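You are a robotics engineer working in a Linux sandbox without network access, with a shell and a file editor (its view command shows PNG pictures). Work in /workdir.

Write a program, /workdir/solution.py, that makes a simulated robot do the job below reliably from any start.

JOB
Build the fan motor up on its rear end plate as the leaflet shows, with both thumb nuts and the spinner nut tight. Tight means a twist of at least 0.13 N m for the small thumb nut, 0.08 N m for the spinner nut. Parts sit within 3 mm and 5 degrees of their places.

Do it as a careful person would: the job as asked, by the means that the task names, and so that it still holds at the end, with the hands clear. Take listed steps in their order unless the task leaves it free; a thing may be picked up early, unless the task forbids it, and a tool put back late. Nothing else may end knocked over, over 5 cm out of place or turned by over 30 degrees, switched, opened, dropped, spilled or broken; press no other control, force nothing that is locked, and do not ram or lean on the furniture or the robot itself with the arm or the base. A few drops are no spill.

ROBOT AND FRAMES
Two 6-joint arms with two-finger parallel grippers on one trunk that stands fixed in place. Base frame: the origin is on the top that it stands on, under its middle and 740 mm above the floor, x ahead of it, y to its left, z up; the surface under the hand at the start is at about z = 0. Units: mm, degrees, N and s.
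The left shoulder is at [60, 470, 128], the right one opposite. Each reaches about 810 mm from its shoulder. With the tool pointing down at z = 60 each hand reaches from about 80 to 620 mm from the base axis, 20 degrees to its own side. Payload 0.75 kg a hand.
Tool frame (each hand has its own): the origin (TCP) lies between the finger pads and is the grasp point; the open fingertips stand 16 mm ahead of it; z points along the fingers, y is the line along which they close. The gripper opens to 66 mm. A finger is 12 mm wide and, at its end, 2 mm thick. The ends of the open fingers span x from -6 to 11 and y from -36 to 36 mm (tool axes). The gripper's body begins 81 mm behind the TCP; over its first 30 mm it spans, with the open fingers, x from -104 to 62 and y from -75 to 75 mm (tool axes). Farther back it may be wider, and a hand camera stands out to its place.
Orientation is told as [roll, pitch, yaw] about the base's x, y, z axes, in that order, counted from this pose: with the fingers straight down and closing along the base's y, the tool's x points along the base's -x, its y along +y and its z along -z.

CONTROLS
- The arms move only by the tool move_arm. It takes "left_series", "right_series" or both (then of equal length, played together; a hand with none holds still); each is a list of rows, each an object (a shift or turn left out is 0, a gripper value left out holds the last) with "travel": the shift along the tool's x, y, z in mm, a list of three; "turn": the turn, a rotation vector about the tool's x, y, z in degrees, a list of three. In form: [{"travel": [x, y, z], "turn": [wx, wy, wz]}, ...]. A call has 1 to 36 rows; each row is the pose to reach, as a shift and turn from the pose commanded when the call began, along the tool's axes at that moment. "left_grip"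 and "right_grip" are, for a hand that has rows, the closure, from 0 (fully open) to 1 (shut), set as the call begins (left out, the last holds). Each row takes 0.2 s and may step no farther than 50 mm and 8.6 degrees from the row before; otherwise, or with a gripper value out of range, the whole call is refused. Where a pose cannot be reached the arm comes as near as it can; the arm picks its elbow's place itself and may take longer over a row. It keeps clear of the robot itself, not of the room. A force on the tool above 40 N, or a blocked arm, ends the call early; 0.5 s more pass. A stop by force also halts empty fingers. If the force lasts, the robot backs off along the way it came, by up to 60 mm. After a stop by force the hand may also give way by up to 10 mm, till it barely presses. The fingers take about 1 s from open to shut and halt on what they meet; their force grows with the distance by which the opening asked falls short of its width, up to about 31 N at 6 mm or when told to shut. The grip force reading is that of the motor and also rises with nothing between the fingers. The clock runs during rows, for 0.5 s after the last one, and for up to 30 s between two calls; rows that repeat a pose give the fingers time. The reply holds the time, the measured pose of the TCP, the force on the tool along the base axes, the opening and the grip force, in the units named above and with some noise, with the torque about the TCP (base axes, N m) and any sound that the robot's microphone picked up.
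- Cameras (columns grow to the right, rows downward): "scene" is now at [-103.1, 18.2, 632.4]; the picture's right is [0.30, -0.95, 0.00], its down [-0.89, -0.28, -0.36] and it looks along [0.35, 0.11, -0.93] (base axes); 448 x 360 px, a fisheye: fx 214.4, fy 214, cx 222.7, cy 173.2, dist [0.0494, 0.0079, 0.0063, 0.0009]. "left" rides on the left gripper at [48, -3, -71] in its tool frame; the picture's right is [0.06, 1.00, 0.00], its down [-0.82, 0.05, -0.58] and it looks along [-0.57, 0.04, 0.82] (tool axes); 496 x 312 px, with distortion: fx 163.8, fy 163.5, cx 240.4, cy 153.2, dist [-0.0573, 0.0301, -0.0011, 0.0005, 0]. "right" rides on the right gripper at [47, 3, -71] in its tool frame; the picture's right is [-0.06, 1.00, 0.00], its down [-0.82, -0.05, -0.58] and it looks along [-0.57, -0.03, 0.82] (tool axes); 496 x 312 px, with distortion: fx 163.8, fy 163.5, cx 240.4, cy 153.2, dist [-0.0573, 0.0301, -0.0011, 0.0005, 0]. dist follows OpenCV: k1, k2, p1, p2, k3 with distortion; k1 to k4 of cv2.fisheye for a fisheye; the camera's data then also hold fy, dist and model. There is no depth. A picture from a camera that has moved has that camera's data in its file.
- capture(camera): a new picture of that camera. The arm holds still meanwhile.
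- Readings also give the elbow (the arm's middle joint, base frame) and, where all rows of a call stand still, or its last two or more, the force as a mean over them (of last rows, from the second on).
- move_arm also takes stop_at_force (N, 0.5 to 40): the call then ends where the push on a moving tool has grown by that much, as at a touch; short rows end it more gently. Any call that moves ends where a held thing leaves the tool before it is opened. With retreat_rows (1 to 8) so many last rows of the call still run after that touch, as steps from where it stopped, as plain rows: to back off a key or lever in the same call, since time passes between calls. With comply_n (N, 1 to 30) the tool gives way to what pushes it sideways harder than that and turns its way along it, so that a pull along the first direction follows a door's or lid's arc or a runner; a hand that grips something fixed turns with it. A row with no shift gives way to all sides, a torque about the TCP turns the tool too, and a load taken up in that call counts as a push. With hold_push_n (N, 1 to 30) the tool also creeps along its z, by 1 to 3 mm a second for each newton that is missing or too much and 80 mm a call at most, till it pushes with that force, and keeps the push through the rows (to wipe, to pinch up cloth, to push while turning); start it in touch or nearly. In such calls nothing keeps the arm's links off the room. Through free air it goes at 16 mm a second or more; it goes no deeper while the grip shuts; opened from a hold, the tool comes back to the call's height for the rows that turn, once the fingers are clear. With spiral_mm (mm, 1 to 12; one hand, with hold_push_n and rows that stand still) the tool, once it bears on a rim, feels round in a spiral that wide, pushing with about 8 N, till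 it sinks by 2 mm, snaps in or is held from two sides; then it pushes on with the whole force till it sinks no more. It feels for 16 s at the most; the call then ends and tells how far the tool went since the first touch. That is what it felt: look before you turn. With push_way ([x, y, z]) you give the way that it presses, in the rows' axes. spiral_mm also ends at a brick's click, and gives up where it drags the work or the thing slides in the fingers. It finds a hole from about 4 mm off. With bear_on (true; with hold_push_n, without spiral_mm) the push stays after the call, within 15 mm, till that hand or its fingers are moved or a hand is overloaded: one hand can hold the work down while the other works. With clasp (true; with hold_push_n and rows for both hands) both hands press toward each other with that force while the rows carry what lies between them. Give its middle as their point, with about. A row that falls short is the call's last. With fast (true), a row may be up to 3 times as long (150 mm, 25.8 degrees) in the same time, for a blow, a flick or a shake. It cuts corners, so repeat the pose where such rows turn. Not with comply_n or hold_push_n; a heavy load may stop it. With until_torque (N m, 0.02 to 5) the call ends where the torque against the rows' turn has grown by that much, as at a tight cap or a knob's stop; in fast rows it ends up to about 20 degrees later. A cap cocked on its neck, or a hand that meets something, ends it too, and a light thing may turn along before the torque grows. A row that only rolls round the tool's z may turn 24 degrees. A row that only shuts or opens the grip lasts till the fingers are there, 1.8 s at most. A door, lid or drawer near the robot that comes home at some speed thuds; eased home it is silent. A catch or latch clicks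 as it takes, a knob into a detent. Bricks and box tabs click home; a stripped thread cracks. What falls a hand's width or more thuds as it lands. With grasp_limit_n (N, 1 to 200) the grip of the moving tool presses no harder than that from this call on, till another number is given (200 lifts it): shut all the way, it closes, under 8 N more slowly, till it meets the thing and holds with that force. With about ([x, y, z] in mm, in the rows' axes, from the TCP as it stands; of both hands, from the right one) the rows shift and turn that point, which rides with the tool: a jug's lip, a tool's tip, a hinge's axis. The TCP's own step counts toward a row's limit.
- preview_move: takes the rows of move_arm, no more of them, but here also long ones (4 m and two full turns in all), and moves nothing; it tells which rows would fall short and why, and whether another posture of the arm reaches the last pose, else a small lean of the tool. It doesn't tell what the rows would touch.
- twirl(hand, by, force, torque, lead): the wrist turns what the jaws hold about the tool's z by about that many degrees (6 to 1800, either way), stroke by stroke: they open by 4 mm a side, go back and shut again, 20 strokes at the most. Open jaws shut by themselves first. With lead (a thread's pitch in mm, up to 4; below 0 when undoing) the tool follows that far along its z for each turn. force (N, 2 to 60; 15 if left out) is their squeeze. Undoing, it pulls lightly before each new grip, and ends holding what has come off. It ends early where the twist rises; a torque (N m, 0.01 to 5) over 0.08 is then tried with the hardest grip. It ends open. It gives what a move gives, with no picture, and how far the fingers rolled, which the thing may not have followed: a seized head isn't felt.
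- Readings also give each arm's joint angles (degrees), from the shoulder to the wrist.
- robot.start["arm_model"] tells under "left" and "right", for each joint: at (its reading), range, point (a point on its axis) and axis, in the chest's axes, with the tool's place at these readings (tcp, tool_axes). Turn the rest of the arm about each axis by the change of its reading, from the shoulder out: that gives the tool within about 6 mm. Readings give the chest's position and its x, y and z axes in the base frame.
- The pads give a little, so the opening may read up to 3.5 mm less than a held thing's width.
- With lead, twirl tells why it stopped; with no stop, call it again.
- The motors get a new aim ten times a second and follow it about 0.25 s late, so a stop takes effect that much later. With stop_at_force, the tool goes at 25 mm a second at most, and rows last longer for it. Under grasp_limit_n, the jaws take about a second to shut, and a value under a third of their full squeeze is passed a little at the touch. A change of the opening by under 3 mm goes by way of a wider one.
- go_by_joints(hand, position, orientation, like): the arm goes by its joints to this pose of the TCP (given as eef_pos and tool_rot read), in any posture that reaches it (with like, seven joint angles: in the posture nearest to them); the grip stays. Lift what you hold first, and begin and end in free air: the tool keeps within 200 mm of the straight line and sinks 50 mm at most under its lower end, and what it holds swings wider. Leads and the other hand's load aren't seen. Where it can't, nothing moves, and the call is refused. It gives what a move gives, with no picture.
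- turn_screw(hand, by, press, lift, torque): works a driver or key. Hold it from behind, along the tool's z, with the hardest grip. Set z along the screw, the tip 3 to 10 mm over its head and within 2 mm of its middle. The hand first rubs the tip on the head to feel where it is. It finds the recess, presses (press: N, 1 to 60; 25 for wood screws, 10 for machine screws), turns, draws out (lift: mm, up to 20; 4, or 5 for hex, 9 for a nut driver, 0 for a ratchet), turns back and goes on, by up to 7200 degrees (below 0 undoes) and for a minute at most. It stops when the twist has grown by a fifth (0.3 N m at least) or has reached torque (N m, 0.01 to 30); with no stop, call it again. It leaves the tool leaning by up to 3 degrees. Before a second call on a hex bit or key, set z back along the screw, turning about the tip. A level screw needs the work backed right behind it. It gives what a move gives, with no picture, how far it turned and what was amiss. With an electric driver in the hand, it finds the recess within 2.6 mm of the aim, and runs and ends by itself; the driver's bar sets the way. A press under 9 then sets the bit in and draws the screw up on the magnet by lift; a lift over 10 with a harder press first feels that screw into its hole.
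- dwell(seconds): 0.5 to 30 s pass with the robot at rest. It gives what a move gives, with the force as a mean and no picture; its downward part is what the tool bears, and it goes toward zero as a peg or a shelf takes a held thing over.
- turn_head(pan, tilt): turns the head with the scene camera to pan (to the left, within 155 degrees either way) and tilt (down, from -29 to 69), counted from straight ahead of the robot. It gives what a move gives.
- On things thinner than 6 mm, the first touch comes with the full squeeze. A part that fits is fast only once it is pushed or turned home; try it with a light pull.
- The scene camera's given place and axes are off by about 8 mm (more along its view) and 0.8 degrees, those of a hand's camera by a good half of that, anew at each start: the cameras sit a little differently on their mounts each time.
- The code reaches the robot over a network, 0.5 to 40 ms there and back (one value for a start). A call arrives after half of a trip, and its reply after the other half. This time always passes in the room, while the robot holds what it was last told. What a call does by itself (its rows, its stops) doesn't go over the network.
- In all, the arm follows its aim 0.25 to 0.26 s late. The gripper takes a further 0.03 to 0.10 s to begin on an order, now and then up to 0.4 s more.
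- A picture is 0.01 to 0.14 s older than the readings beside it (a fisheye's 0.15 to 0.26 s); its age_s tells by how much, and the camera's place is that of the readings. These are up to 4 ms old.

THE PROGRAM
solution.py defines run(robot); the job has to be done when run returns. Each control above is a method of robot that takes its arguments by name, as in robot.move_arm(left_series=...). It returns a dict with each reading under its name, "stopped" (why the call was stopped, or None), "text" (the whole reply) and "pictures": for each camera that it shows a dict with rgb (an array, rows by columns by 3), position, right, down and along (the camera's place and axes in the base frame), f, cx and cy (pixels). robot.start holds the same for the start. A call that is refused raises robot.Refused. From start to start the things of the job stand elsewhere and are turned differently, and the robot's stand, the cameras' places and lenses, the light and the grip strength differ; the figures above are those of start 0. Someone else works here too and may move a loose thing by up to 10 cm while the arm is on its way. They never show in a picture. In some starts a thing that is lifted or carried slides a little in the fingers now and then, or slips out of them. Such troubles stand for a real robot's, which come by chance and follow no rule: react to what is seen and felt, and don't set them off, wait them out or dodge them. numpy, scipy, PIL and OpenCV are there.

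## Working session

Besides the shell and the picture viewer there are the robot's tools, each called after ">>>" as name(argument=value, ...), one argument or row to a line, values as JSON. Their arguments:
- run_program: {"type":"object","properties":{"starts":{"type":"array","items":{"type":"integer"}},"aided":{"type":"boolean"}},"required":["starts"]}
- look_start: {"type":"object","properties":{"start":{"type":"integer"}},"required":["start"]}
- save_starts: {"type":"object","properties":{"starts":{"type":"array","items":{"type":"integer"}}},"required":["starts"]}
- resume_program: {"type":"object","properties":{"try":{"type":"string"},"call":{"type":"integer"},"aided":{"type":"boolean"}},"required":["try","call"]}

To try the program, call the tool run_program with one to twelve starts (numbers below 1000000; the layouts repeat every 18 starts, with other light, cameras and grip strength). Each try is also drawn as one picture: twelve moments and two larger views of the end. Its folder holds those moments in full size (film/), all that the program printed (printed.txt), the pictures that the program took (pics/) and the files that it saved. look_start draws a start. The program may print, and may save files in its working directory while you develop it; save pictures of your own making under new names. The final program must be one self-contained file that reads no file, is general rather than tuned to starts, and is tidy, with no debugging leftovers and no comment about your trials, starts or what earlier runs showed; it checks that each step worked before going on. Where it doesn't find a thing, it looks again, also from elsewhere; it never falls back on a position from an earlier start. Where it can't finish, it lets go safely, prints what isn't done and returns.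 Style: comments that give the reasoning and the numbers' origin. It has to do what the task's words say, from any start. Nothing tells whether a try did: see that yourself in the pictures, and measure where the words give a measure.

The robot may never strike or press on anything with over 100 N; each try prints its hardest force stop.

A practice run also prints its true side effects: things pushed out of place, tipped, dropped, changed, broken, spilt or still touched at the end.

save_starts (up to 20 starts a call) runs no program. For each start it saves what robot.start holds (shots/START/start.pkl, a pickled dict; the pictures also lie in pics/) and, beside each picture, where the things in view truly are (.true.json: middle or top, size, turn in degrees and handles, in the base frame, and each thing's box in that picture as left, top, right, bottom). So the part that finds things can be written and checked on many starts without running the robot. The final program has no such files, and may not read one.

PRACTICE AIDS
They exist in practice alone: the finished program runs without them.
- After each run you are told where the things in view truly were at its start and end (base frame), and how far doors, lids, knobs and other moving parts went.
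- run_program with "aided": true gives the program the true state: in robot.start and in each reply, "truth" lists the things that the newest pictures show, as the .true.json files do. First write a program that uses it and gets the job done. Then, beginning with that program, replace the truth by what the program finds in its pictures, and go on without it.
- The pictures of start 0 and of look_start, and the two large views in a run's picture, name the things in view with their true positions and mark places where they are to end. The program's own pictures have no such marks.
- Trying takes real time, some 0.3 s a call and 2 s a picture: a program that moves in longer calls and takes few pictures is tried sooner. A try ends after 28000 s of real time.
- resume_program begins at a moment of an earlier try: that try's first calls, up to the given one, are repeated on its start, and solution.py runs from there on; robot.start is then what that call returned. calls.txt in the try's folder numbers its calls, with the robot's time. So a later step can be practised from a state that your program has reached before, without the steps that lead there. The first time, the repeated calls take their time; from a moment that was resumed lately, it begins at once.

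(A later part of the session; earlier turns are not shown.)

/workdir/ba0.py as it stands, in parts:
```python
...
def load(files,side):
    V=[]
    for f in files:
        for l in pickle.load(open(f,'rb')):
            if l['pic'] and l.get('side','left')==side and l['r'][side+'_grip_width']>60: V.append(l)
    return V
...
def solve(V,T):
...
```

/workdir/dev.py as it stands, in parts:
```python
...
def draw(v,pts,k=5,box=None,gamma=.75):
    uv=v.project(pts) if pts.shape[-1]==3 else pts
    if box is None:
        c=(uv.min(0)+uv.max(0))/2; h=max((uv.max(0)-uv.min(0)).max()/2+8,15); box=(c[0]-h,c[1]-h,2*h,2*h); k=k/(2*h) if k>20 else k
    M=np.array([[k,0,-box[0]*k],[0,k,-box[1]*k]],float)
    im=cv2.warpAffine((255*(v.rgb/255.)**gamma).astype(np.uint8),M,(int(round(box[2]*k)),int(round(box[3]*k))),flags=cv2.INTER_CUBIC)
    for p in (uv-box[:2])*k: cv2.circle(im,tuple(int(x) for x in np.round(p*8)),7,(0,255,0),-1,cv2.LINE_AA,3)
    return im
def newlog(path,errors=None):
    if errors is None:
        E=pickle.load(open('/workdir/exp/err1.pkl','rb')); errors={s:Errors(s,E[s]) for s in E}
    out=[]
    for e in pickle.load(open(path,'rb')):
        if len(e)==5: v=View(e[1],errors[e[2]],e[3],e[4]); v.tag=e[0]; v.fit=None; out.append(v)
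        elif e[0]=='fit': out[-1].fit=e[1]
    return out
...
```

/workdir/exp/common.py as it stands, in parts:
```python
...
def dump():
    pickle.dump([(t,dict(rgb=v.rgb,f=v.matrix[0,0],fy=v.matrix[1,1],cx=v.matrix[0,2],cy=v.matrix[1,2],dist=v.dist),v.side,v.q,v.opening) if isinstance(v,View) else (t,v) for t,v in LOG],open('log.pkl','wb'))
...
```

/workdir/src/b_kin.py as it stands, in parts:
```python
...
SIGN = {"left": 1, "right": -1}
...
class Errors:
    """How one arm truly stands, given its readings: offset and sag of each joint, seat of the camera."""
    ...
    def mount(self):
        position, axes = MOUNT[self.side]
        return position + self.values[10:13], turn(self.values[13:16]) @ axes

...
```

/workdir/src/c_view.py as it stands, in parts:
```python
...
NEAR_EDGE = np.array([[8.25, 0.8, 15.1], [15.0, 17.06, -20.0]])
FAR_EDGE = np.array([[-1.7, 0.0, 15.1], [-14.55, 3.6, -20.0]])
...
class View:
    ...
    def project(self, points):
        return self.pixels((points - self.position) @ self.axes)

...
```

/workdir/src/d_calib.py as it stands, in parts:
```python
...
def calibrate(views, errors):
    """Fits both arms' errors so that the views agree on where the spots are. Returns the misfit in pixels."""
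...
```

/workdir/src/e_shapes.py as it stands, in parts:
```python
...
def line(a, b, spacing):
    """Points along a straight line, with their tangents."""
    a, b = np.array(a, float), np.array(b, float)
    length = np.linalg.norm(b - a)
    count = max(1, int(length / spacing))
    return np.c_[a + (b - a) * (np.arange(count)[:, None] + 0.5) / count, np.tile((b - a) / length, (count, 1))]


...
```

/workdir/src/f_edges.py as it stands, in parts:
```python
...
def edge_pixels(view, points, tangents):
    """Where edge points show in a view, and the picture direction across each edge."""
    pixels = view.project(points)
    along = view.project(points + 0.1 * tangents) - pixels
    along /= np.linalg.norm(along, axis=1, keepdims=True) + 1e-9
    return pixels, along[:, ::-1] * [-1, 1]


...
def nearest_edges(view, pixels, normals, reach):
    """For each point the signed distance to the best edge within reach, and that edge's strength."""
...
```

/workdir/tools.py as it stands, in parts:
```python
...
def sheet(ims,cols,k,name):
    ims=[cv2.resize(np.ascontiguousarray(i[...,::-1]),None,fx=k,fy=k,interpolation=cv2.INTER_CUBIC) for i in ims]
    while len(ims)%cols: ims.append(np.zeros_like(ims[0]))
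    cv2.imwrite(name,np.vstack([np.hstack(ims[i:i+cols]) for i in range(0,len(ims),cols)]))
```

>>> run_program(
  starts=[0,2,4,6,9,10,12,13,14,16,17,1],
)

```text
start 0: the program ran to its end; ended at 97 s after 83 calls; force stops 0; side effects: none; picture: runs/017_start0/film.png
truly, at the start (base frame, mm): motor bearing middle [121.0, 87.0, 21.0], turned -92.0 degrees; motor bearing middle [123.0, 141.0, 21.0], turned -92.0 degrees; stud sleeve middle [184.0, 20.0, 8.0], turned 19.0 degrees; stud sleeve middle [172.0, 82.0, 8.0], turned 125.0 degrees; stud sleeve middle [158.0, -55.0, 8.0], turned -5.0 degrees; stud sleeve middle [267.0, 443.0, 8.0], turned -149.0 degrees; wound stator middle [425.0, 357.0, 18.0], turned 90.0 degrees; motor rotor middle [343.0, -190.0, 64.0], turned 70.0 degrees; shaft spacer middle [216.0, 44.0, 7.0], turned -60.0 degrees; front end plate middle [374.0, 105.0, 9.0], turned -38.0 degrees; fibre washer middle [365.0, 280.0, 18.0], turned -69.0 degrees; fibre washer middle [331.0, 267.0, 18.0], turned -69.0 degrees; drive collar middle [437.0, 11.0, 5.0], turned 72.0 degrees; fan impeller middle [413.0, -85.0, 11.0], turned -91.0 degrees; small thumb nut middle [241.0, 223.0, 7.0], turned -146.0 degrees; small thumb nut middle [366.0, 22.0, 7.0], turned -139.0 degrees
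truly, at the end (base frame, mm): motor bearing middle [121.0, 87.0, 21.0], turned -92.0 degrees; stud sleeve middle [184.0, 20.0, 8.0], turned 19.0 degrees; stud sleeve middle [172.0, 82.0, 8.0], turned 125.0 degrees; stud sleeve middle [158.0, -55.0, 8.0], turned -5.0 degrees; stud sleeve middle [267.0, 443.0, 8.0], turned -149.0 degrees; wound stator middle [425.0, 357.0, 18.0], turned 90.0 degrees; motor rotor middle [343.0, -190.0, 64.0], turned 70.0 degrees; shaft spacer middle [216.0, 44.0, 7.0], turned -60.0 degrees; front end plate middle [374.0, 105.0, 9.0], turned -38.0 degrees; fibre washer middle [365.0, 280.0, 18.0], turned -69.0 degrees; fibre washer middle [331.0, 267.0, 18.0], turned -69.0 degrees; drive collar middle [437.0, 11.0, 5.0], turned 72.0 degrees; fan impeller middle [413.0, -85.0, 11.0], turned -91.0 degrees; small thumb nut middle [241.0, 223.0, 7.0], turned -146.0 degrees; small thumb nut middle [366.0, 22.0, 7.0], turned -139.0 degrees; spinner nut middle [197.0, -98.0, 12.0], turned -109.0 degrees

start 2: the program ran to its end; ended at 98 s after 83 calls; force stops 0; side effects: none; picture: runs/017_start2/film.png
truly, at the start (base frame, mm): motor bearing middle [253.0, 178.0, 21.0], turned -109.0 degrees; motor bearing middle [270.0, 229.0, 21.0], turned -109.0 degrees; stud sleeve middle [168.0, 139.0, 8.0], turned 88.0 degrees; stud sleeve middle [264.0, 60.0, 8.0], turned 42.0 degrees; stud sleeve middle [404.0, 75.0, 8.0], turned 46.0 degrees; wound stator middle [389.0, 3.0, 18.0], turned 64.0 degrees; motor rotor middle [127.0, 54.0, 64.0], turned 7.0 degrees; shaft spacer middle [325.0, 301.0, 7.0], turned -128.0 degrees; front end plate middle [224.0, 333.0, 5.0], turned 76.0 degrees; fibre washer middle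 [406.0, 241.0, 18.0], turned -92.0 degrees; fibre washer middle [370.0, 242.0, 18.0], turned -92.0 degrees; drive collar middle [449.0, -250.0, 5.0], turned -14.0 degrees; fan impeller middle [415.0, -138.0, 11.0], turned -92.0 degrees; small thumb nut middle [389.0, -281.0, 7.0], turned 118.0 degrees; spinner nut middle [255.0, 15.0, 12.0], turned -70.0 degrees; rotor block middle [275.0, -95.0, 13.0], turned -90.0 degrees
truly, at the end (base frame, mm): motor bearing middle [270.0, 229.0, 21.0], turned -109.0 degrees; stud sleeve middle [264.0, 60.0, 8.0], turned 42.0 degrees; stud sleeve middle [404.0, 75.0, 8.0], turned 46.0 degrees; wound stator middle [389.0, 3.0, 18.0], turned 64.0 degrees; motor rotor middle [127.0, 54.0, 64.0], turned 7.0 degrees; shaft spacer middle [325.0, 301.0, 7.0], turned -128.0 degrees; front end plate middle [224.0, 333.0, 5.0], turned 76.0 degrees; fibre washer middle [406.0, 241.0, 18.0], turned -92.0 degrees; fan impeller middle [415.0, -138.0, 11.0], turned -92.0 degrees; spinner nut middle [255.0, 15.0, 12.0], turned -70.0 degrees; wide wedge middle [261.0, -384.0, 26.0], turned -90.0 degrees; wide wedge middle [297.0, -384.0, 26.0], turned -90.0 degrees; wide wedge middle [261.0, -346.0, 26.0], turned -90.0 degrees; wide wedge middle [297.0, -346.0, 26.0], turned -90.0 degrees; wide wedge middle [333.0, -384.0, 26.0], turned -90.0 degrees; wide wedge middle [333.0, -346.0, 26.0], turned -90.0 degrees

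start 4: the program ran to its end; ended at 96 s after 83 calls; force stops 0; side effects: none; picture: runs/017_start4/film.png
truly, at the start (base frame, mm): motor bearing middle [269.0, 239.0, 21.0], turned -103.0 degrees; motor bearing middle [281.0, 292.0, 21.0], turned -103.0 degrees; stud sleeve middle [326.0, 187.0, 8.0], turned 74.0 degrees; stud sleeve middle [90.0, 133.0, 8.0], turned 140.0 degrees; stud sleeve middle [272.0, 167.0, 8.0], turned 2.0 degrees; wound stator middle [215.0, 112.0, 18.0], turned 167.0 degrees; motor rotor middle [102.0, 52.0, 64.0], turned -39.0 degrees; shaft spacer middle [212.0, 253.0, 7.0], turned 17.0 degrees; front end plate middle [420.0, 116.0, 10.0], turned -83.0 degrees; fibre washer middle [433.0, 253.0, 18.0], turned -92.0 degrees; fibre washer middle [397.0, 254.0, 18.0], turned -92.0 degrees; drive collar middle [142.0, 122.0, 5.0], turned -132.0 degrees; fan impeller middle [404.0, -61.0, 11.0], turned 105.0 degrees; small thumb nut middle [299.0, -170.0, 7.0], turned -2.0 degrees; small thumb nut middle [262.0, -165.0, 7.0], turned -44.0 degrees; spinner nut middle [206.0, 45.0, 12.0], turned -7.0 degrees
truly, at the end (base frame, mm): motor bearing middle [269.0, 239.0, 21.0], turned -103.0 degrees; motor bearing middle [281.0, 292.0, 21.0], turned -103.0 degrees; stud sleeve middle [326.0, 187.0, 8.0], turned 74.0 degrees; stud sleeve middle [341.0, 278.0, 8.0], turned 139.0 degrees; stud sleeve middle [272.0, 167.0, 8.0], turned 2.0 degrees; wound stator middle [215.0, 112.0, 18.0], turned 167.0 degrees; motor rotor middle [102.0, 52.0, 64.0], turned -39.0 degrees; shaft spacer middle [212.0, 253.0, 7.0], turned 17.0 degrees; front end plate middle [420.0, 116.0, 10.0], turned -83.0 degrees; fibre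 washer middle [433.0, 253.0, 18.0], turned -92.0 degrees; fibre washer middle [397.0, 254.0, 18.0], turned -92.0 degrees; fan impeller middle [404.0, -61.0, 11.0], turned 105.0 degrees; small thumb nut middle [299.0, -170.0, 7.0], turned -2.0 degrees; small thumb nut middle [262.0, -165.0, 7.0], turned -44.0 degrees; spinner nut middle [206.0, 45.0, 12.0], turned -7.0 degrees; wide wedge middle [261.0, -334.0, 26.0], turned -90.0 degrees

start 6: the program ran to its end; ended at 100 s after 83 calls; force stops 0; side effects: none; picture: runs/017_start6/film.png
truly, at the start (base frame, mm): motor bearing middle [213.0, 39.0, 21.0], turned -97.0 degrees; motor bearing middle [219.0, 92.0, 21.0], turned -97.0 degrees; stud sleeve middle [195.0, -46.0, 8.0], turned -32.0 degrees; stud sleeve middle [367.0, 74.0, 8.0], turned 15.0 degrees; stud sleeve middle [218.0, 198.0, 8.0], turned 127.0 degrees; wound stator middle [319.0, 254.0, 18.0], turned 161.0 degrees; motor rotor middle [365.0, -1.0, 64.0], turned -67.0 degrees; shaft spacer middle [241.0, 294.0, 7.0], turned 65.0 degrees; front end plate middle [174.0, -77.0, 19.0], turned -159.0 degrees; fibre washer middle [428.0, 220.0, 18.0], turned -90.0 degrees; fibre washer middle [392.0, 220.0, 18.0], turned -90.0 degrees; drive collar middle [176.0, -184.0, 5.0], turned 67.0 degrees; fan impeller middle [389.0, -131.0, 11.0], turned -95.0 degrees; small thumb nut middle [172.0, -92.0, 7.0], turned -78.0 degrees; spinner nut middle [525.0, -217.0, 12.0], turned 7.0 degrees; rotor block middle [275.0, -95.0, 13.0], turned -90.0 degrees
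truly, at the end (base frame, mm): motor bearing middle [213.0, 39.0, 21.0], turned -97.0 degrees; motor bearing middle [219.0, 92.0, 21.0], turned -97.0 degrees; stud sleeve middle [195.0, -46.0, 8.0], turned -32.0 degrees; stud sleeve middle [367.0, 74.0, 8.0], turned 15.0 degrees; stud sleeve middle [218.0, 198.0, 8.0], turned 127.0 degrees; wound stator middle [319.0, 254.0, 18.0], turned 161.0 degrees; motor rotor middle [365.0, -1.0, 64.0], turned -67.0 degrees; shaft spacer middle [241.0, 294.0, 7.0], turned 65.0 degrees; front end plate middle [174.0, -77.0, 19.0], turned -159.0 degrees; fibre washer middle [392.0, 220.0, 18.0], turned -90.0 degrees; drive collar middle [176.0, -184.0, 5.0], turned 67.0 degrees; fan impeller middle [389.0, -131.0, 11.0], turned -95.0 degrees; small thumb nut middle [159.0, -141.0, 7.0], turned -178.0 degrees; spinner nut middle [525.0, -217.0, 12.0], turned 7.0 degrees; wide wedge middle [261.0, -384.0, 26.0], turned -90.0 degrees; wide wedge middle [297.0, -384.0, 26.0], turned -90.0 degrees

start 9: the program ran to its end; ended at 98 s after 83 calls; force stops 0; side effects: none; picture: runs/017_start9/film.png
truly, at the start (base frame, mm): motor bearing middle [337.0, 159.0, 21.0], turned -93.0 degrees; motor bearing middle [339.0, 213.0, 21.0], turned -93.0 degrees; stud sleeve middle [194.0, 53.0, 8.0], turned 18.0 degrees; stud sleeve middle [239.0, 246.0, 8.0], turned 147.0 degrees; stud sleeve middle [278.0, 263.0, 8.0], turned 122.0 degrees; wound stator middle [139.0, 130.0, 18.0], turned 169.0 degrees; motor rotor middle [246.0, 88.0, 64.0], turned -133.0 degrees; shaft spacer middle [363.0, 60.0, 7.0], turned -114.0 degrees; front end plate middle [442.0, 264.0, 23.0], turned 113.0 degrees; fan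 impeller middle [389.0, -45.0, 11.0], turned -89.0 degrees; small thumb nut middle [246.0, 157.0, 7.0], turned 146.0 degrees; small thumb nut middle [460.0, 90.0, 7.0], turned -58.0 degrees; spinner nut middle [147.0, -191.0, 12.0], turned -163.0 degrees; parts rest middle [441.0, 232.0, 9.0], turned -90.0 degrees; bearing rest middle [338.0, 186.0, 9.0], turned -93.0 degrees; wide wedge middle [261.0, -296.0, 26.0], turned -90.0 degrees
truly, at the end (base frame, mm): motor bearing middle [337.0, 159.0, 21.0], turned -93.0 degrees; motor bearing middle [339.0, 213.0, 21.0], turned -93.0 degrees; stud sleeve middle [194.0, 53.0, 8.0], turned 18.0 degrees; stud sleeve middle [239.0, 246.0, 8.0], turned 147.0 degrees; stud sleeve middle [278.0, 263.0, 8.0], turned 122.0 degrees; wound stator middle [139.0, 130.0, 18.0], turned 169.0 degrees; motor rotor middle [246.0, 88.0, 64.0], turned -133.0 degrees; shaft spacer middle [363.0, 60.0, 7.0], turned -114.0 degrees; front end plate middle [442.0, 264.0, 23.0], turned 113.0 degrees; fibre washer middle [458.0, 283.0, 18.0], turned -90.0 degrees; fibre washer middle [421.0, 282.0, 18.0], turned -88.0 degrees; fan impeller middle [389.0, -45.0, 11.0], turned -89.0 degrees; spinner nut middle [147.0, -191.0, 12.0], turned -163.0 degrees; wide wedge middle [261.0, -334.0, 26.0], turned -90.0 degrees; wide wedge middle [297.0, -334.0, 26.0], turned -90.0 degrees; wide wedge middle [333.0, -334.0, 26.0], turned -90.0 degrees

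start 10: the program ran to its end; ended at 98 s after 83 calls; force stops 0; side effects: none; picture: runs/017_start10/film.png
truly, at the start (base frame, mm): motor bearing middle [272.0, 215.0, 21.0], turned -90.0 degrees; motor bearing middle [271.0, 269.0, 21.0], turned -90.0 degrees; stud sleeve middle [389.0, 40.0, 8.0], turned -24.0 degrees; stud sleeve middle [439.0, 97.0, 8.0], turned -8.0 degrees; stud sleeve middle [261.0, 17.0, 8.0], turned 79.0 degrees; wound stator middle [62.0, 206.0, 18.0], turned 86.0 degrees; motor rotor middle [183.0, 80.0, 64.0], turned 33.0 degrees; shaft spacer middle [445.0, 62.0, 7.0], turned -43.0 degrees; front end plate middle [359.0, 293.0, 22.0], turned 78.0 degrees; drive collar middle [387.0, 128.0, 5.0], turned 84.0 degrees; fan impeller middle [395.0, -72.0, 11.0], turned -84.0 degrees; small thumb nut middle [218.0, -64.0, 7.0], turned 164.0 degrees; small thumb nut middle [292.0, -244.0, 7.0], turned -12.0 degrees; spinner nut middle [146.0, -97.0, 12.0], turned 180.0 degrees; wide wedge middle [297.0, -334.0, 26.0], turned -90.0 degrees; wide wedge middle [333.0, -334.0, 26.0], turned -90.0 degrees
truly, at the end (base frame, mm): motor bearing middle [271.0, 269.0, 21.0], turned -90.0 degrees; stud sleeve middle [389.0, 40.0, 8.0], turned -24.0 degrees; stud sleeve middle [288.0, 350.0, 8.0], turned 26.0 degrees; stud sleeve middle [439.0, 97.0, 8.0], turned -8.0 degrees; stud sleeve middle [261.0, 17.0, 8.0], turned 79.0 degrees; wound stator middle [62.0, 206.0, 18.0], turned 86.0 degrees; motor rotor middle [183.0, 80.0, 64.0], turned 33.0 degrees; shaft spacer middle [445.0, 62.0, 7.0], turned -43.0 degrees; front end plate middle [359.0, 293.0, 22.0], turned 78.0 degrees; fibre washer middle [381.0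, 343.0, 18.0], turned -72.0 degrees; fibre washer middle [347.0, 333.0, 18.0], turned -73.0 degrees; drive collar middle [387.0, 128.0, 5.0], turned 84.0 degrees; fan impeller middle [395.0, -72.0, 11.0], turned -84.0 degrees; small thumb nut middle [218.0, -64.0, 7.0], turned 164.0 degrees; small thumb nut middle [292.0, -244.0, 7.0], turned -12.0 degrees; spinner nut middle [146.0, -97.0, 12.0], turned 180.0 degrees

start 12: the program ran to its end; ended at 98 s after 83 calls; force stops 0; side effects: none; picture: runs/017_start12/film.png
truly, at the start (base frame, mm): stud sleeve middle [209.0, 440.0, 8.0], turned 118.0 degrees; stud sleeve middle [354.0, 116.0, 8.0], turned 58.0 degrees; wound stator middle [105.0, 328.0, 18.0], turned -76.0 degrees; motor rotor middle [40.0, -122.0, 64.0], turned -164.0 degrees; front end plate middle [282.0, 309.0, 5.0], turned -166.0 degrees; fibre washer middle [384.0, 278.0, 18.0], turned -80.0 degrees; fibre washer middle [348.0, 272.0, 18.0], turned -80.0 degrees; fan impeller middle [250.0, -165.0, 11.0], turned 109.0 degrees; small thumb nut middle [300.0, -37.0, 7.0], turned 95.0 degrees; spinner nut middle [239.0, 171.0, 12.0], turned -17.0 degrees; stator leaflet middle [509.0, -490.0, 133.0], turned -90.0 degrees; parts rest middle [375.0, 226.0, 9.0], turned -80.0 degrees; wide wedge middle [211.0, -334.0, 26.0], turned -90.0 degrees; wide wedge block middle [265.0, -315.0, 9.0], turned -90.0 degrees; wide wedge middle [211.0, -296.0, 26.0], turned -90.0 degrees; bearing rest middle [85.0, 186.0, 9.0], turned -114.0 degrees
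truly, at the end (base frame, mm): motor bearing middle [96.0, 210.0, 21.0], turned -114.0 degrees; stud sleeve middle [209.0, 440.0, 8.0], turned 118.0 degrees; stud sleeve middle [512.0, 305.0, 8.0], turned 173.0 degrees; stud sleeve middle [354.0, 116.0, 8.0], turned 58.0 degrees; wound stator middle [105.0, 328.0, 18.0], turned -76.0 degrees; motor rotor middle [40.0, -122.0, 64.0], turned -164.0 degrees; shaft spacer middle [169.0, 288.0, 7.0], turned 116.0 degrees; front end plate middle [282.0, 309.0, 5.0], turned -166.0 degrees; fibre washer middle [384.0, 278.0, 18.0], turned -80.0 degrees; fibre washer middle [348.0, 272.0, 18.0], turned -80.0 degrees; fan impeller middle [250.0, -165.0, 11.0], turned 109.0 degrees; small thumb nut middle [300.0, -37.0, 7.0], turned 95.0 degrees; wide wedge middle [247.0, -334.0, 26.0], turned -90.0 degrees; wide wedge middle [283.0, -334.0, 26.0], turned -90.0 degrees; wide wedge middle [319.0, -334.0, 26.0], turned -90.0 degrees; wide wedge middle [247.0, -296.0, 26.0], turned -90.0 degrees

start 13: the program ran to its end; ended at 99 s after 83 calls; force stops 0; side effects: none; picture: runs/017_start13/film.png
truly, at the start (base frame, mm): motor bearing middle [276.0, 199.0, 21.0], turned -67.0 degrees; motor bearing middle [255.0, 249.0, 21.0], turned -67.0 degrees; stud sleeve middle [211.0, 6.0, 8.0], turned -15.0 degrees; stud sleeve middle [377.0, 52.0, 8.0], turned 34.0 degrees; wound stator middle [108.0, 101.0, 18.0], turned -44.0 degrees; motor rotor middle [151.0, -335.0, 64.0], turned -1.0 degrees; front end plate middle [361.0, 333.0, 5.0], turned 178.0 degrees; fibre washer middle [381.0, 222.0, 18.0], turned -94.0 degrees; fibre washer middle [345.0, 224.0, 18.0], turned -94.0 degrees;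 drive collar middle [329.0, -24.0, 5.0], turned -171.0 degrees; fan impeller middle [335.0, -125.0, 11.0], turned -84.0 degrees; small thumb nut middle [229.0, -168.0, 7.0], turned -162.0 degrees; spinner nut middle [346.0, -277.0, 12.0], turned 178.0 degrees; parts rest middle [360.0, 173.0, 9.0], turned -94.0 degrees; bearing rest middle [266.0, 224.0, 9.0], turned -67.0 degrees; rotor block middle [225.0, -95.0, 13.0], turned -90.0 degrees
truly, at the end (base frame, mm): motor bearing middle [255.0, 249.0, 21.0], turned -67.0 degrees; stud sleeve middle [211.0, 6.0, 8.0], turned -15.0 degrees; stud sleeve middle [168.0, -87.0, 8.0], turned 135.0 degrees; stud sleeve middle [377.0, 52.0, 8.0], turned 34.0 degrees; wound stator middle [108.0, 101.0, 18.0], turned -44.0 degrees; motor rotor middle [151.0, -335.0, 64.0], turned -1.0 degrees; shaft spacer middle [89.0, 233.0, 7.0], turned -116.0 degrees; front end plate middle [361.0, 333.0, 5.0], turned 178.0 degrees; fibre washer middle [381.0, 222.0, 18.0], turned -94.0 degrees; fibre washer middle [345.0, 224.0, 18.0], turned -94.0 degrees; drive collar middle [329.0, -24.0, 5.0], turned -171.0 degrees; fan impeller middle [335.0, -125.0, 11.0], turned -84.0 degrees; small thumb nut middle [137.0, 34.0, 7.0], turned 173.0 degrees; small thumb nut middle [229.0, -168.0, 7.0], turned -162.0 degrees; spinner nut middle [346.0, -277.0, 12.0], turned 178.0 degrees; wide wedge middle [247.0, -384.0, 26.0], turned -90.0 degrees

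start 14: the program ran to its end; ended at 97 s after 83 calls; force stops 0; side effects: none; picture: runs/017_start14/film.png
truly, at the start (base frame, mm): motor bearing middle [186.0, 132.0, 21.0], turned -84.0 degrees; motor bearing middle [180.0, 185.0, 21.0], turned -84.0 degrees; stud sleeve middle [433.0, 300.0, 8.0], turned -93.0 degrees; stud sleeve middle [127.0, -49.0, 8.0], turned -177.0 degrees; stud sleeve middle [268.0, 235.0, 8.0], turned 143.0 degrees; stud sleeve middle [187.0, 277.0, 8.0], turned -53.0 degrees; wound stator middle [283.0, 322.0, 18.0], turned -153.0 degrees; motor rotor middle [210.0, 69.0, 64.0], turned -62.0 degrees; front end plate middle [342.0, 150.0, 9.0], turned -65.0 degrees; fibre washer middle [363.0, 105.0, 18.0], turned -64.0 degrees; fibre washer middle [331.0, 89.0, 18.0], turned -64.0 degrees; drive collar middle [263.0, 139.0, 5.0], turned -147.0 degrees; fan impeller middle [336.0, -139.0, 11.0], turned -87.0 degrees; small thumb nut middle [29.0, -157.0, 7.0], turned -138.0 degrees; small thumb nut middle [280.0, -42.0, 7.0], turned -4.0 degrees; spinner nut middle [194.0, -3.0, 12.0], turned 96.0 degrees
truly, at the end (base frame, mm): stud sleeve middle [433.0, 300.0, 8.0], turned -93.0 degrees; stud sleeve middle [127.0, -49.0, 8.0], turned -177.0 degrees; stud sleeve middle [187.0, 277.0, 8.0], turned -53.0 degrees; wound stator middle [283.0, 322.0, 18.0], turned -153.0 degrees; motor rotor middle [210.0, 69.0, 64.0], turned -62.0 degrees; front end plate middle [342.0, 150.0, 9.0], turned -65.0 degrees; fibre washer middle [363.0, 105.0, 18.0], turned -64.0 degrees; fibre washer middle [331.0, 89.0, 18.0], turned -64.0 degrees; drive collar middle [263.0, 139.0, 5.0], turned -147.0 degrees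; fan impeller middle [336.0, -139.0, 11.0], turned -87.0 degrees; small thumb nut middle [29.0, -157.0, 7.0], turned -138.0 degrees; small thumb nut middle [280.0, -42.0, 7.0], turned -4.0 degrees; spinner nut middle [194.0, -3.0, 12.0], turned 96.0 degrees; wide wedge middle [283.0, -384.0, 26.0], turned -90.0 degrees; wide wedge middle [247.0, -346.0, 26.0], turned -90.0 degrees; wide wedge middle [319.0, -384.0, 26.0], turned -90.0 degrees

start 16: the program ran to its end; ended at 99 s after 83 calls; force stops 0; side effects: none; picture: runs/017_start16/film.png
truly, at the start (base frame, mm): motor bearing middle [224.0, 163.0, 21.0], turned -64.0 degrees; motor bearing middle [200.0, 212.0, 21.0], turned -64.0 degrees; stud sleeve middle [204.0, 99.0, 8.0], turned 54.0 degrees; stud sleeve middle [191.0, -31.0, 8.0], turned -2.0 degrees; stud sleeve middle [313.0, 112.0, 8.0], turned 3.0 degrees; stud sleeve middle [397.0, 102.0, 8.0], turned 60.0 degrees; wound stator middle [169.0, 33.0, 18.0], turned 50.0 degrees; motor rotor middle [133.0, 238.0, 64.0], turned 51.0 degrees; shaft spacer middle [215.0, 292.0, 7.0], turned -19.0 degrees; front end plate middle [337.0, 308.0, 15.0], turned 132.0 degrees; fibre washer middle [350.0, 278.0, 20.0], turned -78.0 degrees; fibre washer middle [315.0, 269.0, 18.0], turned -77.0 degrees; drive collar middle [431.0, -47.0, 5.0], turned -31.0 degrees; fan impeller middle [372.0, -165.0, 11.0], turned -119.0 degrees; small thumb nut middle [238.0, -37.0, 7.0], turned 140.0 degrees; spinner nut middle [386.0, 47.0, 12.0], turned 105.0 degrees
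truly, at the end (base frame, mm): stud sleeve middle [191.0, -31.0, 8.0], turned -2.0 degrees; stud sleeve middle [313.0, 112.0, 8.0], turned 3.0 degrees; stud sleeve middle [397.0, 102.0, 8.0], turned 60.0 degrees; wound stator middle [169.0, 33.0, 18.0], turned 50.0 degrees; motor rotor middle [133.0, 238.0, 64.0], turned 51.0 degrees; shaft spacer middle [215.0, 292.0, 7.0], turned -19.0 degrees; front end plate middle [337.0, 308.0, 15.0], turned 132.0 degrees; fibre washer middle [350.0, 278.0, 20.0], turned -78.0 degrees; fibre washer middle [315.0, 269.0, 18.0], turned -77.0 degrees; drive collar middle [431.0, -47.0, 5.0], turned -31.0 degrees; fan impeller middle [372.0, -165.0, 11.0], turned -119.0 degrees; small thumb nut middle [238.0, -37.0, 7.0], turned 140.0 degrees; spinner nut middle [386.0, 47.0, 12.0], turned 105.0 degrees; wide wedge middle [247.0, -384.0, 26.0], turned -90.0 degrees; wide wedge middle [283.0, -384.0, 26.0], turned -90.0 degrees; wide wedge middle [247.0, -346.0, 26.0], turned -90.0 degrees

start 17: the program ran to its end; ended at 97 s after 83 calls; force stops 0; side effects: none; picture: runs/017_start17/film.png
truly, at the start (base frame, mm): motor bearing middle [225.0, 133.0, 21.0], turned -69.0 degrees; motor bearing middle [205.0, 183.0, 21.0], turned -69.0 degrees; stud sleeve middle [148.0, 172.0, 8.0], turned -28.0 degrees; stud sleeve middle [440.0, 87.0, 8.0], turned 171.0 degrees; stud sleeve middle [291.0, 9.0, 8.0], turned 9.0 degrees; stud sleeve middle [256.0, 295.0, 8.0], turned -125.0 degrees; wound stator middle [178.0, 327.0, 18.0], turned -128.0 degrees; motor rotor middle [297.0, 215.0, 64.0], turned -175.0 degrees; shaft spacer middle [254.0, 363.0, 7.0], turned 112.0 degrees; front end plate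 middle [394.0, 294.0, 24.0], turned 21.0 degrees; drive collar middle [145.0, 107.0, 5.0], turned -7.0 degrees; fan impeller middle [389.0, -126.0, 11.0], turned -78.0 degrees; small thumb nut middle [255.0, 9.0, 7.0], turned 172.0 degrees; spinner nut middle [140.0, -111.0, 12.0], turned 105.0 degrees; narrow wedge middle [297.0, -646.0, 26.0], turned -90.0 degrees; stator leaflet middle [559.0, -490.0, 133.0], turned -90.0 degrees
truly, at the end (base frame, mm): motor bearing middle [225.0, 133.0, 21.0], turned -69.0 degrees; motor bearing middle [205.0, 183.0, 21.0], turned -69.0 degrees; stud sleeve middle [291.0, 9.0, 8.0], turned 9.0 degrees; stud sleeve middle [256.0, 295.0, 8.0], turned -125.0 degrees; wound stator middle [178.0, 327.0, 18.0], turned -128.0 degrees; motor rotor middle [297.0, 215.0, 64.0], turned -175.0 degrees; shaft spacer middle [254.0, 363.0, 7.0], turned 112.0 degrees; front end plate middle [394.0, 294.0, 24.0], turned 21.0 degrees; fibre washer middle [371.0, 300.0, 18.0], turned -95.0 degrees; drive collar middle [145.0, 107.0, 5.0], turned -7.0 degrees; fan impeller middle [389.0, -126.0, 11.0], turned -78.0 degrees; small thumb nut middle [255.0, 9.0, 7.0], turned 172.0 degrees; small thumb nut middle [109.0, 41.0, 7.0], turned 144.0 degrees; spinner nut middle [140.0, -111.0, 12.0], turned 105.0 degrees; wide wedge middle [261.0, -334.0, 26.0], turned -90.0 degrees; wide wedge middle [297.0, -334.0, 26.0], turned -90.0 degrees

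start 1: the program ran to its end; ended at 97 s after 83 calls; force stops 0; side effects: none; picture: runs/017_start1/film.png
truly, at the start (base frame, mm): motor bearing middle [256.0, 190.0, 21.0], turned -78.0 degrees; motor bearing middle [246.0, 243.0, 21.0], turned -78.0 degrees; stud sleeve middle [293.0, -113.0, 8.0], turned 32.0 degrees; stud sleeve middle [303.0, 238.0, 8.0], turned -110.0 degrees; stud sleeve middle [171.0, -12.0, 8.0], turned 135.0 degrees; stud sleeve middle [403.0, 63.0, 8.0], turned -2.0 degrees; wound stator middle [233.0, 408.0, 18.0], turned 82.0 degrees; motor rotor middle [172.0, 173.0, 64.0], turned -126.0 degrees; shaft spacer middle [460.0, 46.0, 7.0], turned 66.0 degrees; front end plate middle [244.0, 116.0, 9.0], turned -172.0 degrees; fibre washer middle [449.0, 275.0, 18.0], turned -118.0 degrees; fibre washer middle [418.0, 292.0, 18.0], turned -118.0 degrees; drive collar middle [182.0, -146.0, 5.0], turned 83.0 degrees; fan impeller middle [392.0, -91.0, 11.0], turned 106.0 degrees; small thumb nut middle [236.0, 23.0, 7.0], turned 53.0 degrees; small thumb nut middle [218.0, -117.0, 7.0], turned -163.0 degrees
truly, at the end (base frame, mm): motor bearing middle [246.0, 243.0, 21.0], turned -78.0 degrees; stud sleeve middle [293.0, -113.0, 8.0], turned 32.0 degrees; stud sleeve middle [171.0, -12.0, 8.0], turned 135.0 degrees; stud sleeve middle [403.0, 63.0, 8.0], turned -2.0 degrees; wound stator middle [233.0, 408.0, 18.0], turned 82.0 degrees; motor rotor middle [172.0, 173.0, 64.0], turned -126.0 degrees; shaft spacer middle [460.0, 46.0, 7.0], turned 66.0 degrees; front end plate middle [244.0, 116.0, 9.0], turned -172.0 degrees; fibre washer middle [449.0, 275.0, 18.0], turned -118.0 degrees; fibre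 washer middle [418.0, 292.0, 18.0], turned -118.0 degrees; drive collar middle [182.0, -146.0, 5.0], turned 83.0 degrees; fan impeller middle [392.0, -91.0, 11.0], turned 106.0 degrees; small thumb nut middle [236.0, 23.0, 7.0], turned 53.0 degrees; small thumb nut middle [218.0, -117.0, 7.0], turned -163.0 degrees; spinner nut middle [113.0, -5.0, 12.0], turned -34.0 degrees; wide wedge middle [261.0, -334.0, 26.0], turned -90.0 degrees
```

```bash
cd /workdir; cat runs/017_start0/log.txt | cut -c1-170 | head -24
cat > t5.py <<'E'
from dev import *
n=int(sys.argv[1])
err={s:Errors(s) for s in SIGN}
V=newlog(f'runs/017_start{n}/log.pkl',err); t=time.time()
m=calibrate(V,err); print(n,'%.2f px'%m,'%.0fs'%(time.time()-t),len(calibrate.points),calibrate.count)
for s in err: print(err[s].values)
pickle.dump(({s:err[s].values for s in err},calibrate.points),open(f'exp/cal{n}.pkl','wb'))
E
for n in 0 1 2 4 6 9 10 12 13 14 16 17; do echo $n; done | OMP_NUM_THREADS=1 xargs -P2 -n1 python t5.py
```

```text
left (260, 440, 0) [-0.62 -0.2   0.78] [-0.  -0.3 -0. ] [  8.52 -29.56 120.02  -0.04  89.24   8.52] 4.5 
left (380, 420, 0) [ 0.08 -0.15 -3.24] [-0.2   0.6   0.03] [ 7.91  0.15 95.38  1.38 92.96  7.9 ] 6.1 
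left (380, 280, 0) [-0.1   0.01 -2.16] [ 0.3 -0.  -0.1] [35.26  7.38 89.01 -8.41 89.59 35.66] 7.8 
left (380, 140, 0) [-1.97 -0.68 -1.94] [ 0.1  -0.1  -0.21] [40.87 17.93 71.34 10.68 87.95 40.97] 9.6 
left (360, 20, 0) [-0.56  0.46 -1.07] [ 0.36 -0.19 -0.01] [ 56.18  42.25  32.49  -0.37 103.46  56.08] 11.1 
left (270, 20, 0) [-0.47 -0.73 -5.26] [ 0.69  0.4  -0.02] [ 60.97  35.99  42.48   9.15 107.02  63.27] 12.7 
left (270, 160, 0) [ 3.45 -0.23  1.84] [-0.29 -0.2   0.48] [48.66 10.36 85.09 11.36 94.07 48.96] 14.5 
left (270, 300, 0) [1.82 2.87 3.64] [-0.1  -0.4  -0.02] [ 44.64 -22.88 117.3   -8.84  76.77  45.99] 16.4 
left (150, 250, 0) [-1.42 -0.4   0.02] [ 0.   0.2 -0. ] [ 59.48 -18.89 117.51   8.79  86.64  58.56] 18.1 
left (150, 130, 0) [ 0.49  0.78 -0.78] [ 0.1 -0.3 -0.2] [76.46  7.05 86.56 -3.17 98.08 76.17] 19.7 
left (160, 20, 0) [ 0.91 -2.14  0.32] [-0.1   0.1   0.11] [73.42 22.85 65.92  7.81 93.42 73.85] 21.2 
left (170, 60, -60) [ 0.33  0.14 -1.19] [ 0.29 -0.3  -0.1 ] [75.   13.69 79.46 -0.36 87.05 14.92] 24.2 
left (290, 30, -90) [-0.12  1.37 -0.41] [-0.1  0.4  0.2] [ 62.34  29.62  54.58   0.4   95.9  -27.42] 26.2 
left (330, 150, -100) [ 1.56  0.84 -2.08] [0.23 0.16 0.24] [ 53.62  17.56  73.79  -7.24  95.86 -46.45] 27.7 
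left (340, 290, -90) [-0.29 -0.55  0.11] [-0.6  0.2 -0. ] [ 29.19   2.67  92.02   6.46  95.68 -60.82] 29.5 
left (300, 410, -120) [0.28 0.41 1.31] [-0.16 -0.48 -0.1 ] [  14.63  -21.18  118.43    0.04   82.24 -105.47] 31.4 
left (200, 240, -170) [ 0.54  0.46 -0.58] [ 0.36 -0.34 -0.2 ] [  59.56  -16.56  114.81   -0.48   81.89 -110.57] 34.0 
left (180, 130, 80) [ 0.82  1.29 -0.41] [ 0.13 -0.43 -0.3 ] [ 70.37  -0.19  96.61  -0.45  83.56 150.12] 43.3 
left (310, 70, 70) [ 0.33 -0.2  -1.08] [-0.34  0.23  0.3 ] [ 57.49  22.42  66.37   0.38  91.05 127.79] 45.0 
left (330, 230, 90) [-0.84 -0.15  0.93] [-0.3   0.2   0.06] [ 36.33  -4.17 101.75   8.63  76.57 124.84] 46.8 
left (300, 370, 90) [-1.08  1.82  2.81] [ 0.1 -0.2  0.2] [ 18.58 -10.87 109.59   3.69  92.5  108.59] 48.5 
right (380, 280, 0) [-0.12  0.47 -1.26] [-0.   0.1  0.2] [35.16  7.34 88.86 -8.12 89.66 35.42] 54.0 
right (380, 140, 0) [-1.06  0.6  -0.71] [-0.1   0.3  -0.09] [40.67 18.27 70.63 10.93 88.6  41.2 ] 55.8 
right (360, 20, 0) [-1.03  1.27 -1.97] [-0.16 -0.29  0.51] [ 56.31  42.3   32.58  -0.32 103.09  55.71] 57.3 
1 0.16 px 30s 442 [ 12   7  63 142 153 162 117  73  69 126 159  33  32  48  22  22   0   7  25  32   1   3  49  93  87  28   3   6  51  62  43  23  13   2   0   0  24   0   0]
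[-0.93  0.06 -0.09  0.5   2.69  4.09  0.08 -0.48 -0.01 -0.13 -1.52  1.19  5.06 -0.03 -0.53 -0.06]
[ 0.01 -0.44 -0.3   1.98 -1.31  2.64  0.16  0.21 -0.02 -0.28  1.69 -0.95 -2.54 -0.    0.22  0.05]
0 0.16 px 32s 525 [  7  13  50 171 201 193 130  60  67 132 167  31  26  54  23   7   0  20  43  42   0   0  94 170 123  36   0   7  45  76  35  28  27   0   0   5  19   5   4]
[ 0.11 -0.68 -0.57  0.24  0.82  3.53  0.3   0.16  0.12 -0.26 -4.51  2.42 -0.78  0.01 -0.5  -0.08]
[-1.28 -0.93  0.71  3.31  1.53 -0.94  0.28 -0.73 -0.22  0.12  3.39  0.3  -3.12 -0.58  0.   -0.01]
2 0.15 px 27s 469 [  4   0   0 114 176 142  65  12  34  89 113  50  41  31   8   5   0   0  25   2   1  19 127 176 164  80  26  43 104 169  45  24  10   4   0   8  29   7   0]
[-0.45  0.19  0.37 -0.52  1.59  2.56 -0.08 -0.3  -0.27 -0.32 -2.57  1.95  1.97 -0.06  0.56 -0.06]
[ 0.23 -0.07  0.03  0.84 -0.53  2.42 -0.05 -0.08  0.01 -0.12 -8.    1.33 -0.47 -0.21 -0.35 -0.01]
4 0.16 px 25s 406 [  1   6  11 104 131 127  64  15  44  91 102  29  16  44   8   2   0  14  25   7   0  13  85 121 113  67  24  39  72 106  11  20  24   1   0  14  25  15   1]
[-0.79 -0.13  0.27 -0.02  1.2  -2.06  0.1  -0.35 -0.22 -0.11  3.35 -0.65  0.68  0.06  0.07  0.03]
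[ 0.56  0.04  0.04  0.67 -1.93  1.7   0.01 -0.47  0.06  0.12  0.37  2.46 -0.76  0.16 -0.07 -0.03]
6 0.16 px 30s 391 [  4   0  41 129 139 129 104  58  68 110 106  20  24  50  14   5   0   2  10  19   0   1  77 144 114  55   1  21  66  77  11   0  17   0   2   5  15   5   0]
[ 0.73  0.11  0.37 -1.62  0.52  0.79  0.04 -0.45 -0.16 -0.13  1.05  1.81 -0.88  0.29  0.31 -0.04]
[-1.07 -0.28 -0.91  2.57  1.8  -3.23  0.15  0.88 -0.23 -0.24 -2.46 -1.88 -0.05 -0.04 -0.15  0.  ]
9 0.15 px 33s 479 [  8   1  69 161 210 114  80  72  62  96 105  26  31  37  18   7   3   6  19  21   0   1  95 186 120  57   8  38  72  93  29  18  37   5   1   7  27   4   0]
[-0.26  0.22 -0.75 -0.17  0.52 -4.45  0.04  0.13 -0.01  0.16  1.6   1.14 -2.36  0.09 -0.54  0.02]
[ 1.14 -0.05  0.44 -2.01 -2.65  0.02 -0.04 -0.29  0.09  0.54  2.15 -0.1  -7.09 -0.04 -0.23  0.  ]
10 0.14 px 27s 432 [  3   9  32 130 177 125 109  46  71 109 107  25  31  38  20  10   0   3  18  19   0   0  83 175 130  45   0  22  50  75  38  14  19   7   0   1  22   2   0]
[ 0.32 -0.22 -0.23 -0.64 -0.85  0.2   0.17  0.35 -0.23 -0.31 -3.16  1.12 -0.17  0.3  -0.34 -0.02]
[-0.94 -0.19  0.39  2.44 -0.3   1.36  0.01 -0.17 -0.06 -0.43 -2.18 -0.2  -0.45  0.31  0.24  0.01]
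12 0.16 px 34s 491 [  8  12  15 107 114 167 112  24  60 103 134  34  62  64  14   9   0   6  32  19   5   5  70 123 163  73   8  52  85 167  55  28  30   4   0  12  33   5   0]
[ 0.14 -0.24 -0.17  1.86 -2.09  1.97  0.1  -0.67  0.06  0.1  -0.63  5.14 -3.45 -0.31  0.01 -0.12]
[-0.82 -0.44  0.48  0.34  0.39  2.43  0.15 -0.32 -0.36 -0.41 -5.54 -1.34  0.89 -0.29 -0.03  0.04]
13 0.17 px 30s 412 [  9   7  41 105 106 129 121  50  88 116 113  36  42  52  21   7   0  19  37  38   0   0  44  90 101  30   2  12  50  85  50  28   6   3   0   5  23   5   0]
[ 0.28 -0.27  0.91 -2.6   1.14  4.15  0.03 -0.59  0.37  0.58  4.89 -2.69 -3.07  0.03 -0.    0.  ]
[ 0.67  0.59 -0.8   0.18 -0.35 -0.74 -0.17 -0.37  0.08  0.31 -3.94  0.97 -1.12  0.46  0.13 -0.03]
14 0.16 px 32s 444 [  9  10   9  74 112 138  72  14  35  64  97  48  56  54   3   1   0  13  38  12   0   4  76 129 152  74   5  47  93 144  35  41  22   1   0   8  37   9   1]
[ 1.48  0.7  -0.53 -3.9  -1.06 -1.45 -0.23  0.54  0.3   0.03  0.45 -4.99 -1.14  0.03  0.12  0.11]
[-0.37  0.64  0.09  0.58 -0.03  1.56 -0.23 -0.1   0.06  0.05 -2.2   5.48 -0.64 -0.22  0.21 -0.09]
16 0.14 px 33s 540 [  9  15  61 136 181 184 136  72  85 137 151  41  51  60  24   5   0   5  31  37   0   0  64 150 150  37   1  15  66 139  61  46  26   7   0  14  52   6   1]
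[ 0.26  0.37 -0.05 -0.66 -1.62 -0.76 -0.2   0.02  0.18  0.2  -0.25 -3.64 -0.56 -0.08 -0.14  0.08]
[ 0.28  0.34 -0.5  -0.95 -1.27  3.45 -0.08  0.47 -0.07  0.31  4.84  3.68 -4.48  0.2  -0.32 -0.03]
17 0.19 px 30s 416 [ 10   5  57  97 132 118 108  55  71 116  82  27  39  37  20   2   1  10  31  22   0   6  45  89 101  34  10  22  47  84  53  24   3   2   0   0  23   1   0]
[ 0.88  0.62  0.02 -4.45  4.81 -1.01 -0.29 -1.05  0.47  0.53  4.46 -1.51 -2.24  0.28  0.1   0.03]
[-1.07 -1.14  0.18  5.4   1.34  0.86  0.38 -0.42  0.01  0.11 -1.51  4.81 -8.06  0.36  0.02 -0.08]
```

```bash
cd /workdir && cat >> dev.py <<'E'
STARTS=[0,1,2,4,6,9,10,12,13,14,16,17]
def survey(n):
    E,pts=pickle.load(open(f'/workdir/exp/cal{n}.pkl','rb')); err={s:Errors(s,E[s]) for s in E}
    return newlog(f'/workdir/runs/017_start{n}/log.pkl',err),err,pts
E
cat > t5.py <<'E'
from dev import *
import copy
def fedges(opening):
    out=[]
    for side in(-1,1):
        for a,b in((NEAR_EDGE[0],NEAR_EDGE[1]),(FAR_EDGE[0],FAR_EDGE[1]),(FAR_EDGE[0],NEAR_EDGE[0]*[1,0,1])):
            e=line(a+(b-a)*.1,a+(b-a)*.85,1.0); e[:,1]+=opening/2; out.append(e*[1,side,1,1,side,1])
    return np.vstack(out)
ims=[]
for n in STARTS:
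    V,err,_=survey(n)
    for s in err:
        W=[v for v in V if v.side==s]; m=copy.copy(W[0]); m.rgb=np.median([v.rgb for v in W],0).astype(np.uint8); m._tensor=None
        op=np.mean([v.opening for v in W]); e=fedges(op); m.position,m.axes=err[s].mount(); d=np.zeros(3)
        for reach in(5,4,3,2,1.5,1,1):
            P=e[:,:3]+d; px,nr=edge_pixels(m,P,e[:,3:]); dist,st=nearest_edges(m,px,nr,reach)
            J=((m.project(P+.01*np.eye(3)[:,None])-px)*nr).sum(2).T/.01; step=np.zeros(3)
            for _ in range(4):
                w=st**2/(st**2+36)/(1+((dist-J@step)/(.4*reach))**2); step=np.linalg.solve(J.T@(J*w[:,None])+1e-3*np.eye(3),J.T@(w*dist))
            d+=step
        print(n,s,'%.2f'%op,'%.2f'%np.std([v.opening for v in W]),d,'rms %.2f'%np.std(dist-J@step),np.sqrt(np.diag(np.linalg.inv(J.T@(J*w[:,None]))))*.5)
        if n in(0,2,17): ims.append(draw(m,e[:,:3]+d,3,(100,100,280,100)))
sheet(ims,2,1,'v/a.png')
E
python t5.py
```

```text
0 left 65.80 0.00 [-0.21  0.79  0.77] rms 0.24 [0.05 0.04 0.16]
0 right 66.00 0.00 [-0.49  0.19 -0.16] rms 0.12 [0.05 0.04 0.15]
1 left 65.90 0.00 [ 0.01  0.63 -0.19] rms 0.10 [0.04 0.03 0.13]
1 right 65.90 0.00 [-0.15  0.13  0.53] rms 0.21 [0.05 0.04 0.16]
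2 left 66.00 0.00 [ 0.19  0.46 -1.46] rms 0.52 [0.05 0.04 0.15]
2 right 65.80 0.00 [-0.1   0.5  -0.86] rms 0.10 [0.04 0.03 0.13]
4 left 66.30 0.00 [ 0.1   0.4  -0.26] rms 0.10 [0.05 0.04 0.14]
4 right 66.20 0.00 [-0.26  0.13  0.68] rms 0.18 [0.05 0.04 0.15]
6 left 65.70 0.00 [0.01 0.49 0.1 ] rms 0.10 [0.05 0.04 0.14]
6 right 66.00 0.00 [-0.07  0.68 -0.53] rms 0.08 [0.04 0.03 0.13]
9 left 65.90 0.00 [-0.52  0.01  0.71] rms 0.14 [0.05 0.04 0.15]
9 right 66.20 0.00 [-0.51  0.84  3.64] rms 0.57 [0.06 0.04 0.19]
10 left 65.80 0.00 [0.16 0.12 0.02] rms 0.12 [0.05 0.04 0.14]
10 right 65.90 0.00 [ 0.13  0.17 -0.51] rms 0.25 [0.05 0.04 0.15]
12 left 65.70 0.00 [ 0.41  0.9  -1.58] rms 0.15 [0.05 0.04 0.15]
12 right 66.30 0.00 [-0.29  0.55 -1.58] rms 0.17 [0.04 0.03 0.13]
13 left 66.00 0.00 [-0.13  0.5   2.74] rms 0.17 [0.06 0.04 0.17]
13 right 66.00 0.00 [-0.15  0.29  2.21] rms 0.08 [0.04 0.04 0.14]
14 left 65.90 0.00 [0.24 0.27 3.52] rms 0.13 [0.05 0.04 0.15]
14 right 66.20 0.00 [0.01 0.92 1.55] rms 0.21 [0.05 0.04 0.15]
16 left 66.10 0.00 [-0.17  0.27  2.88] rms 0.13 [0.05 0.04 0.15]
16 right 66.10 0.00 [-0.33  1.04  3.14] rms 0.33 [0.07 0.04 0.2 ]
17 left 66.00 0.00 [0.43 1.14 2.43] rms 0.13 [0.06 0.04 0.16]
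17 right 66.00 0.00 [-0.15 -0.23  0.25] rms 0.10 [0.05 0.04 0.16]
```

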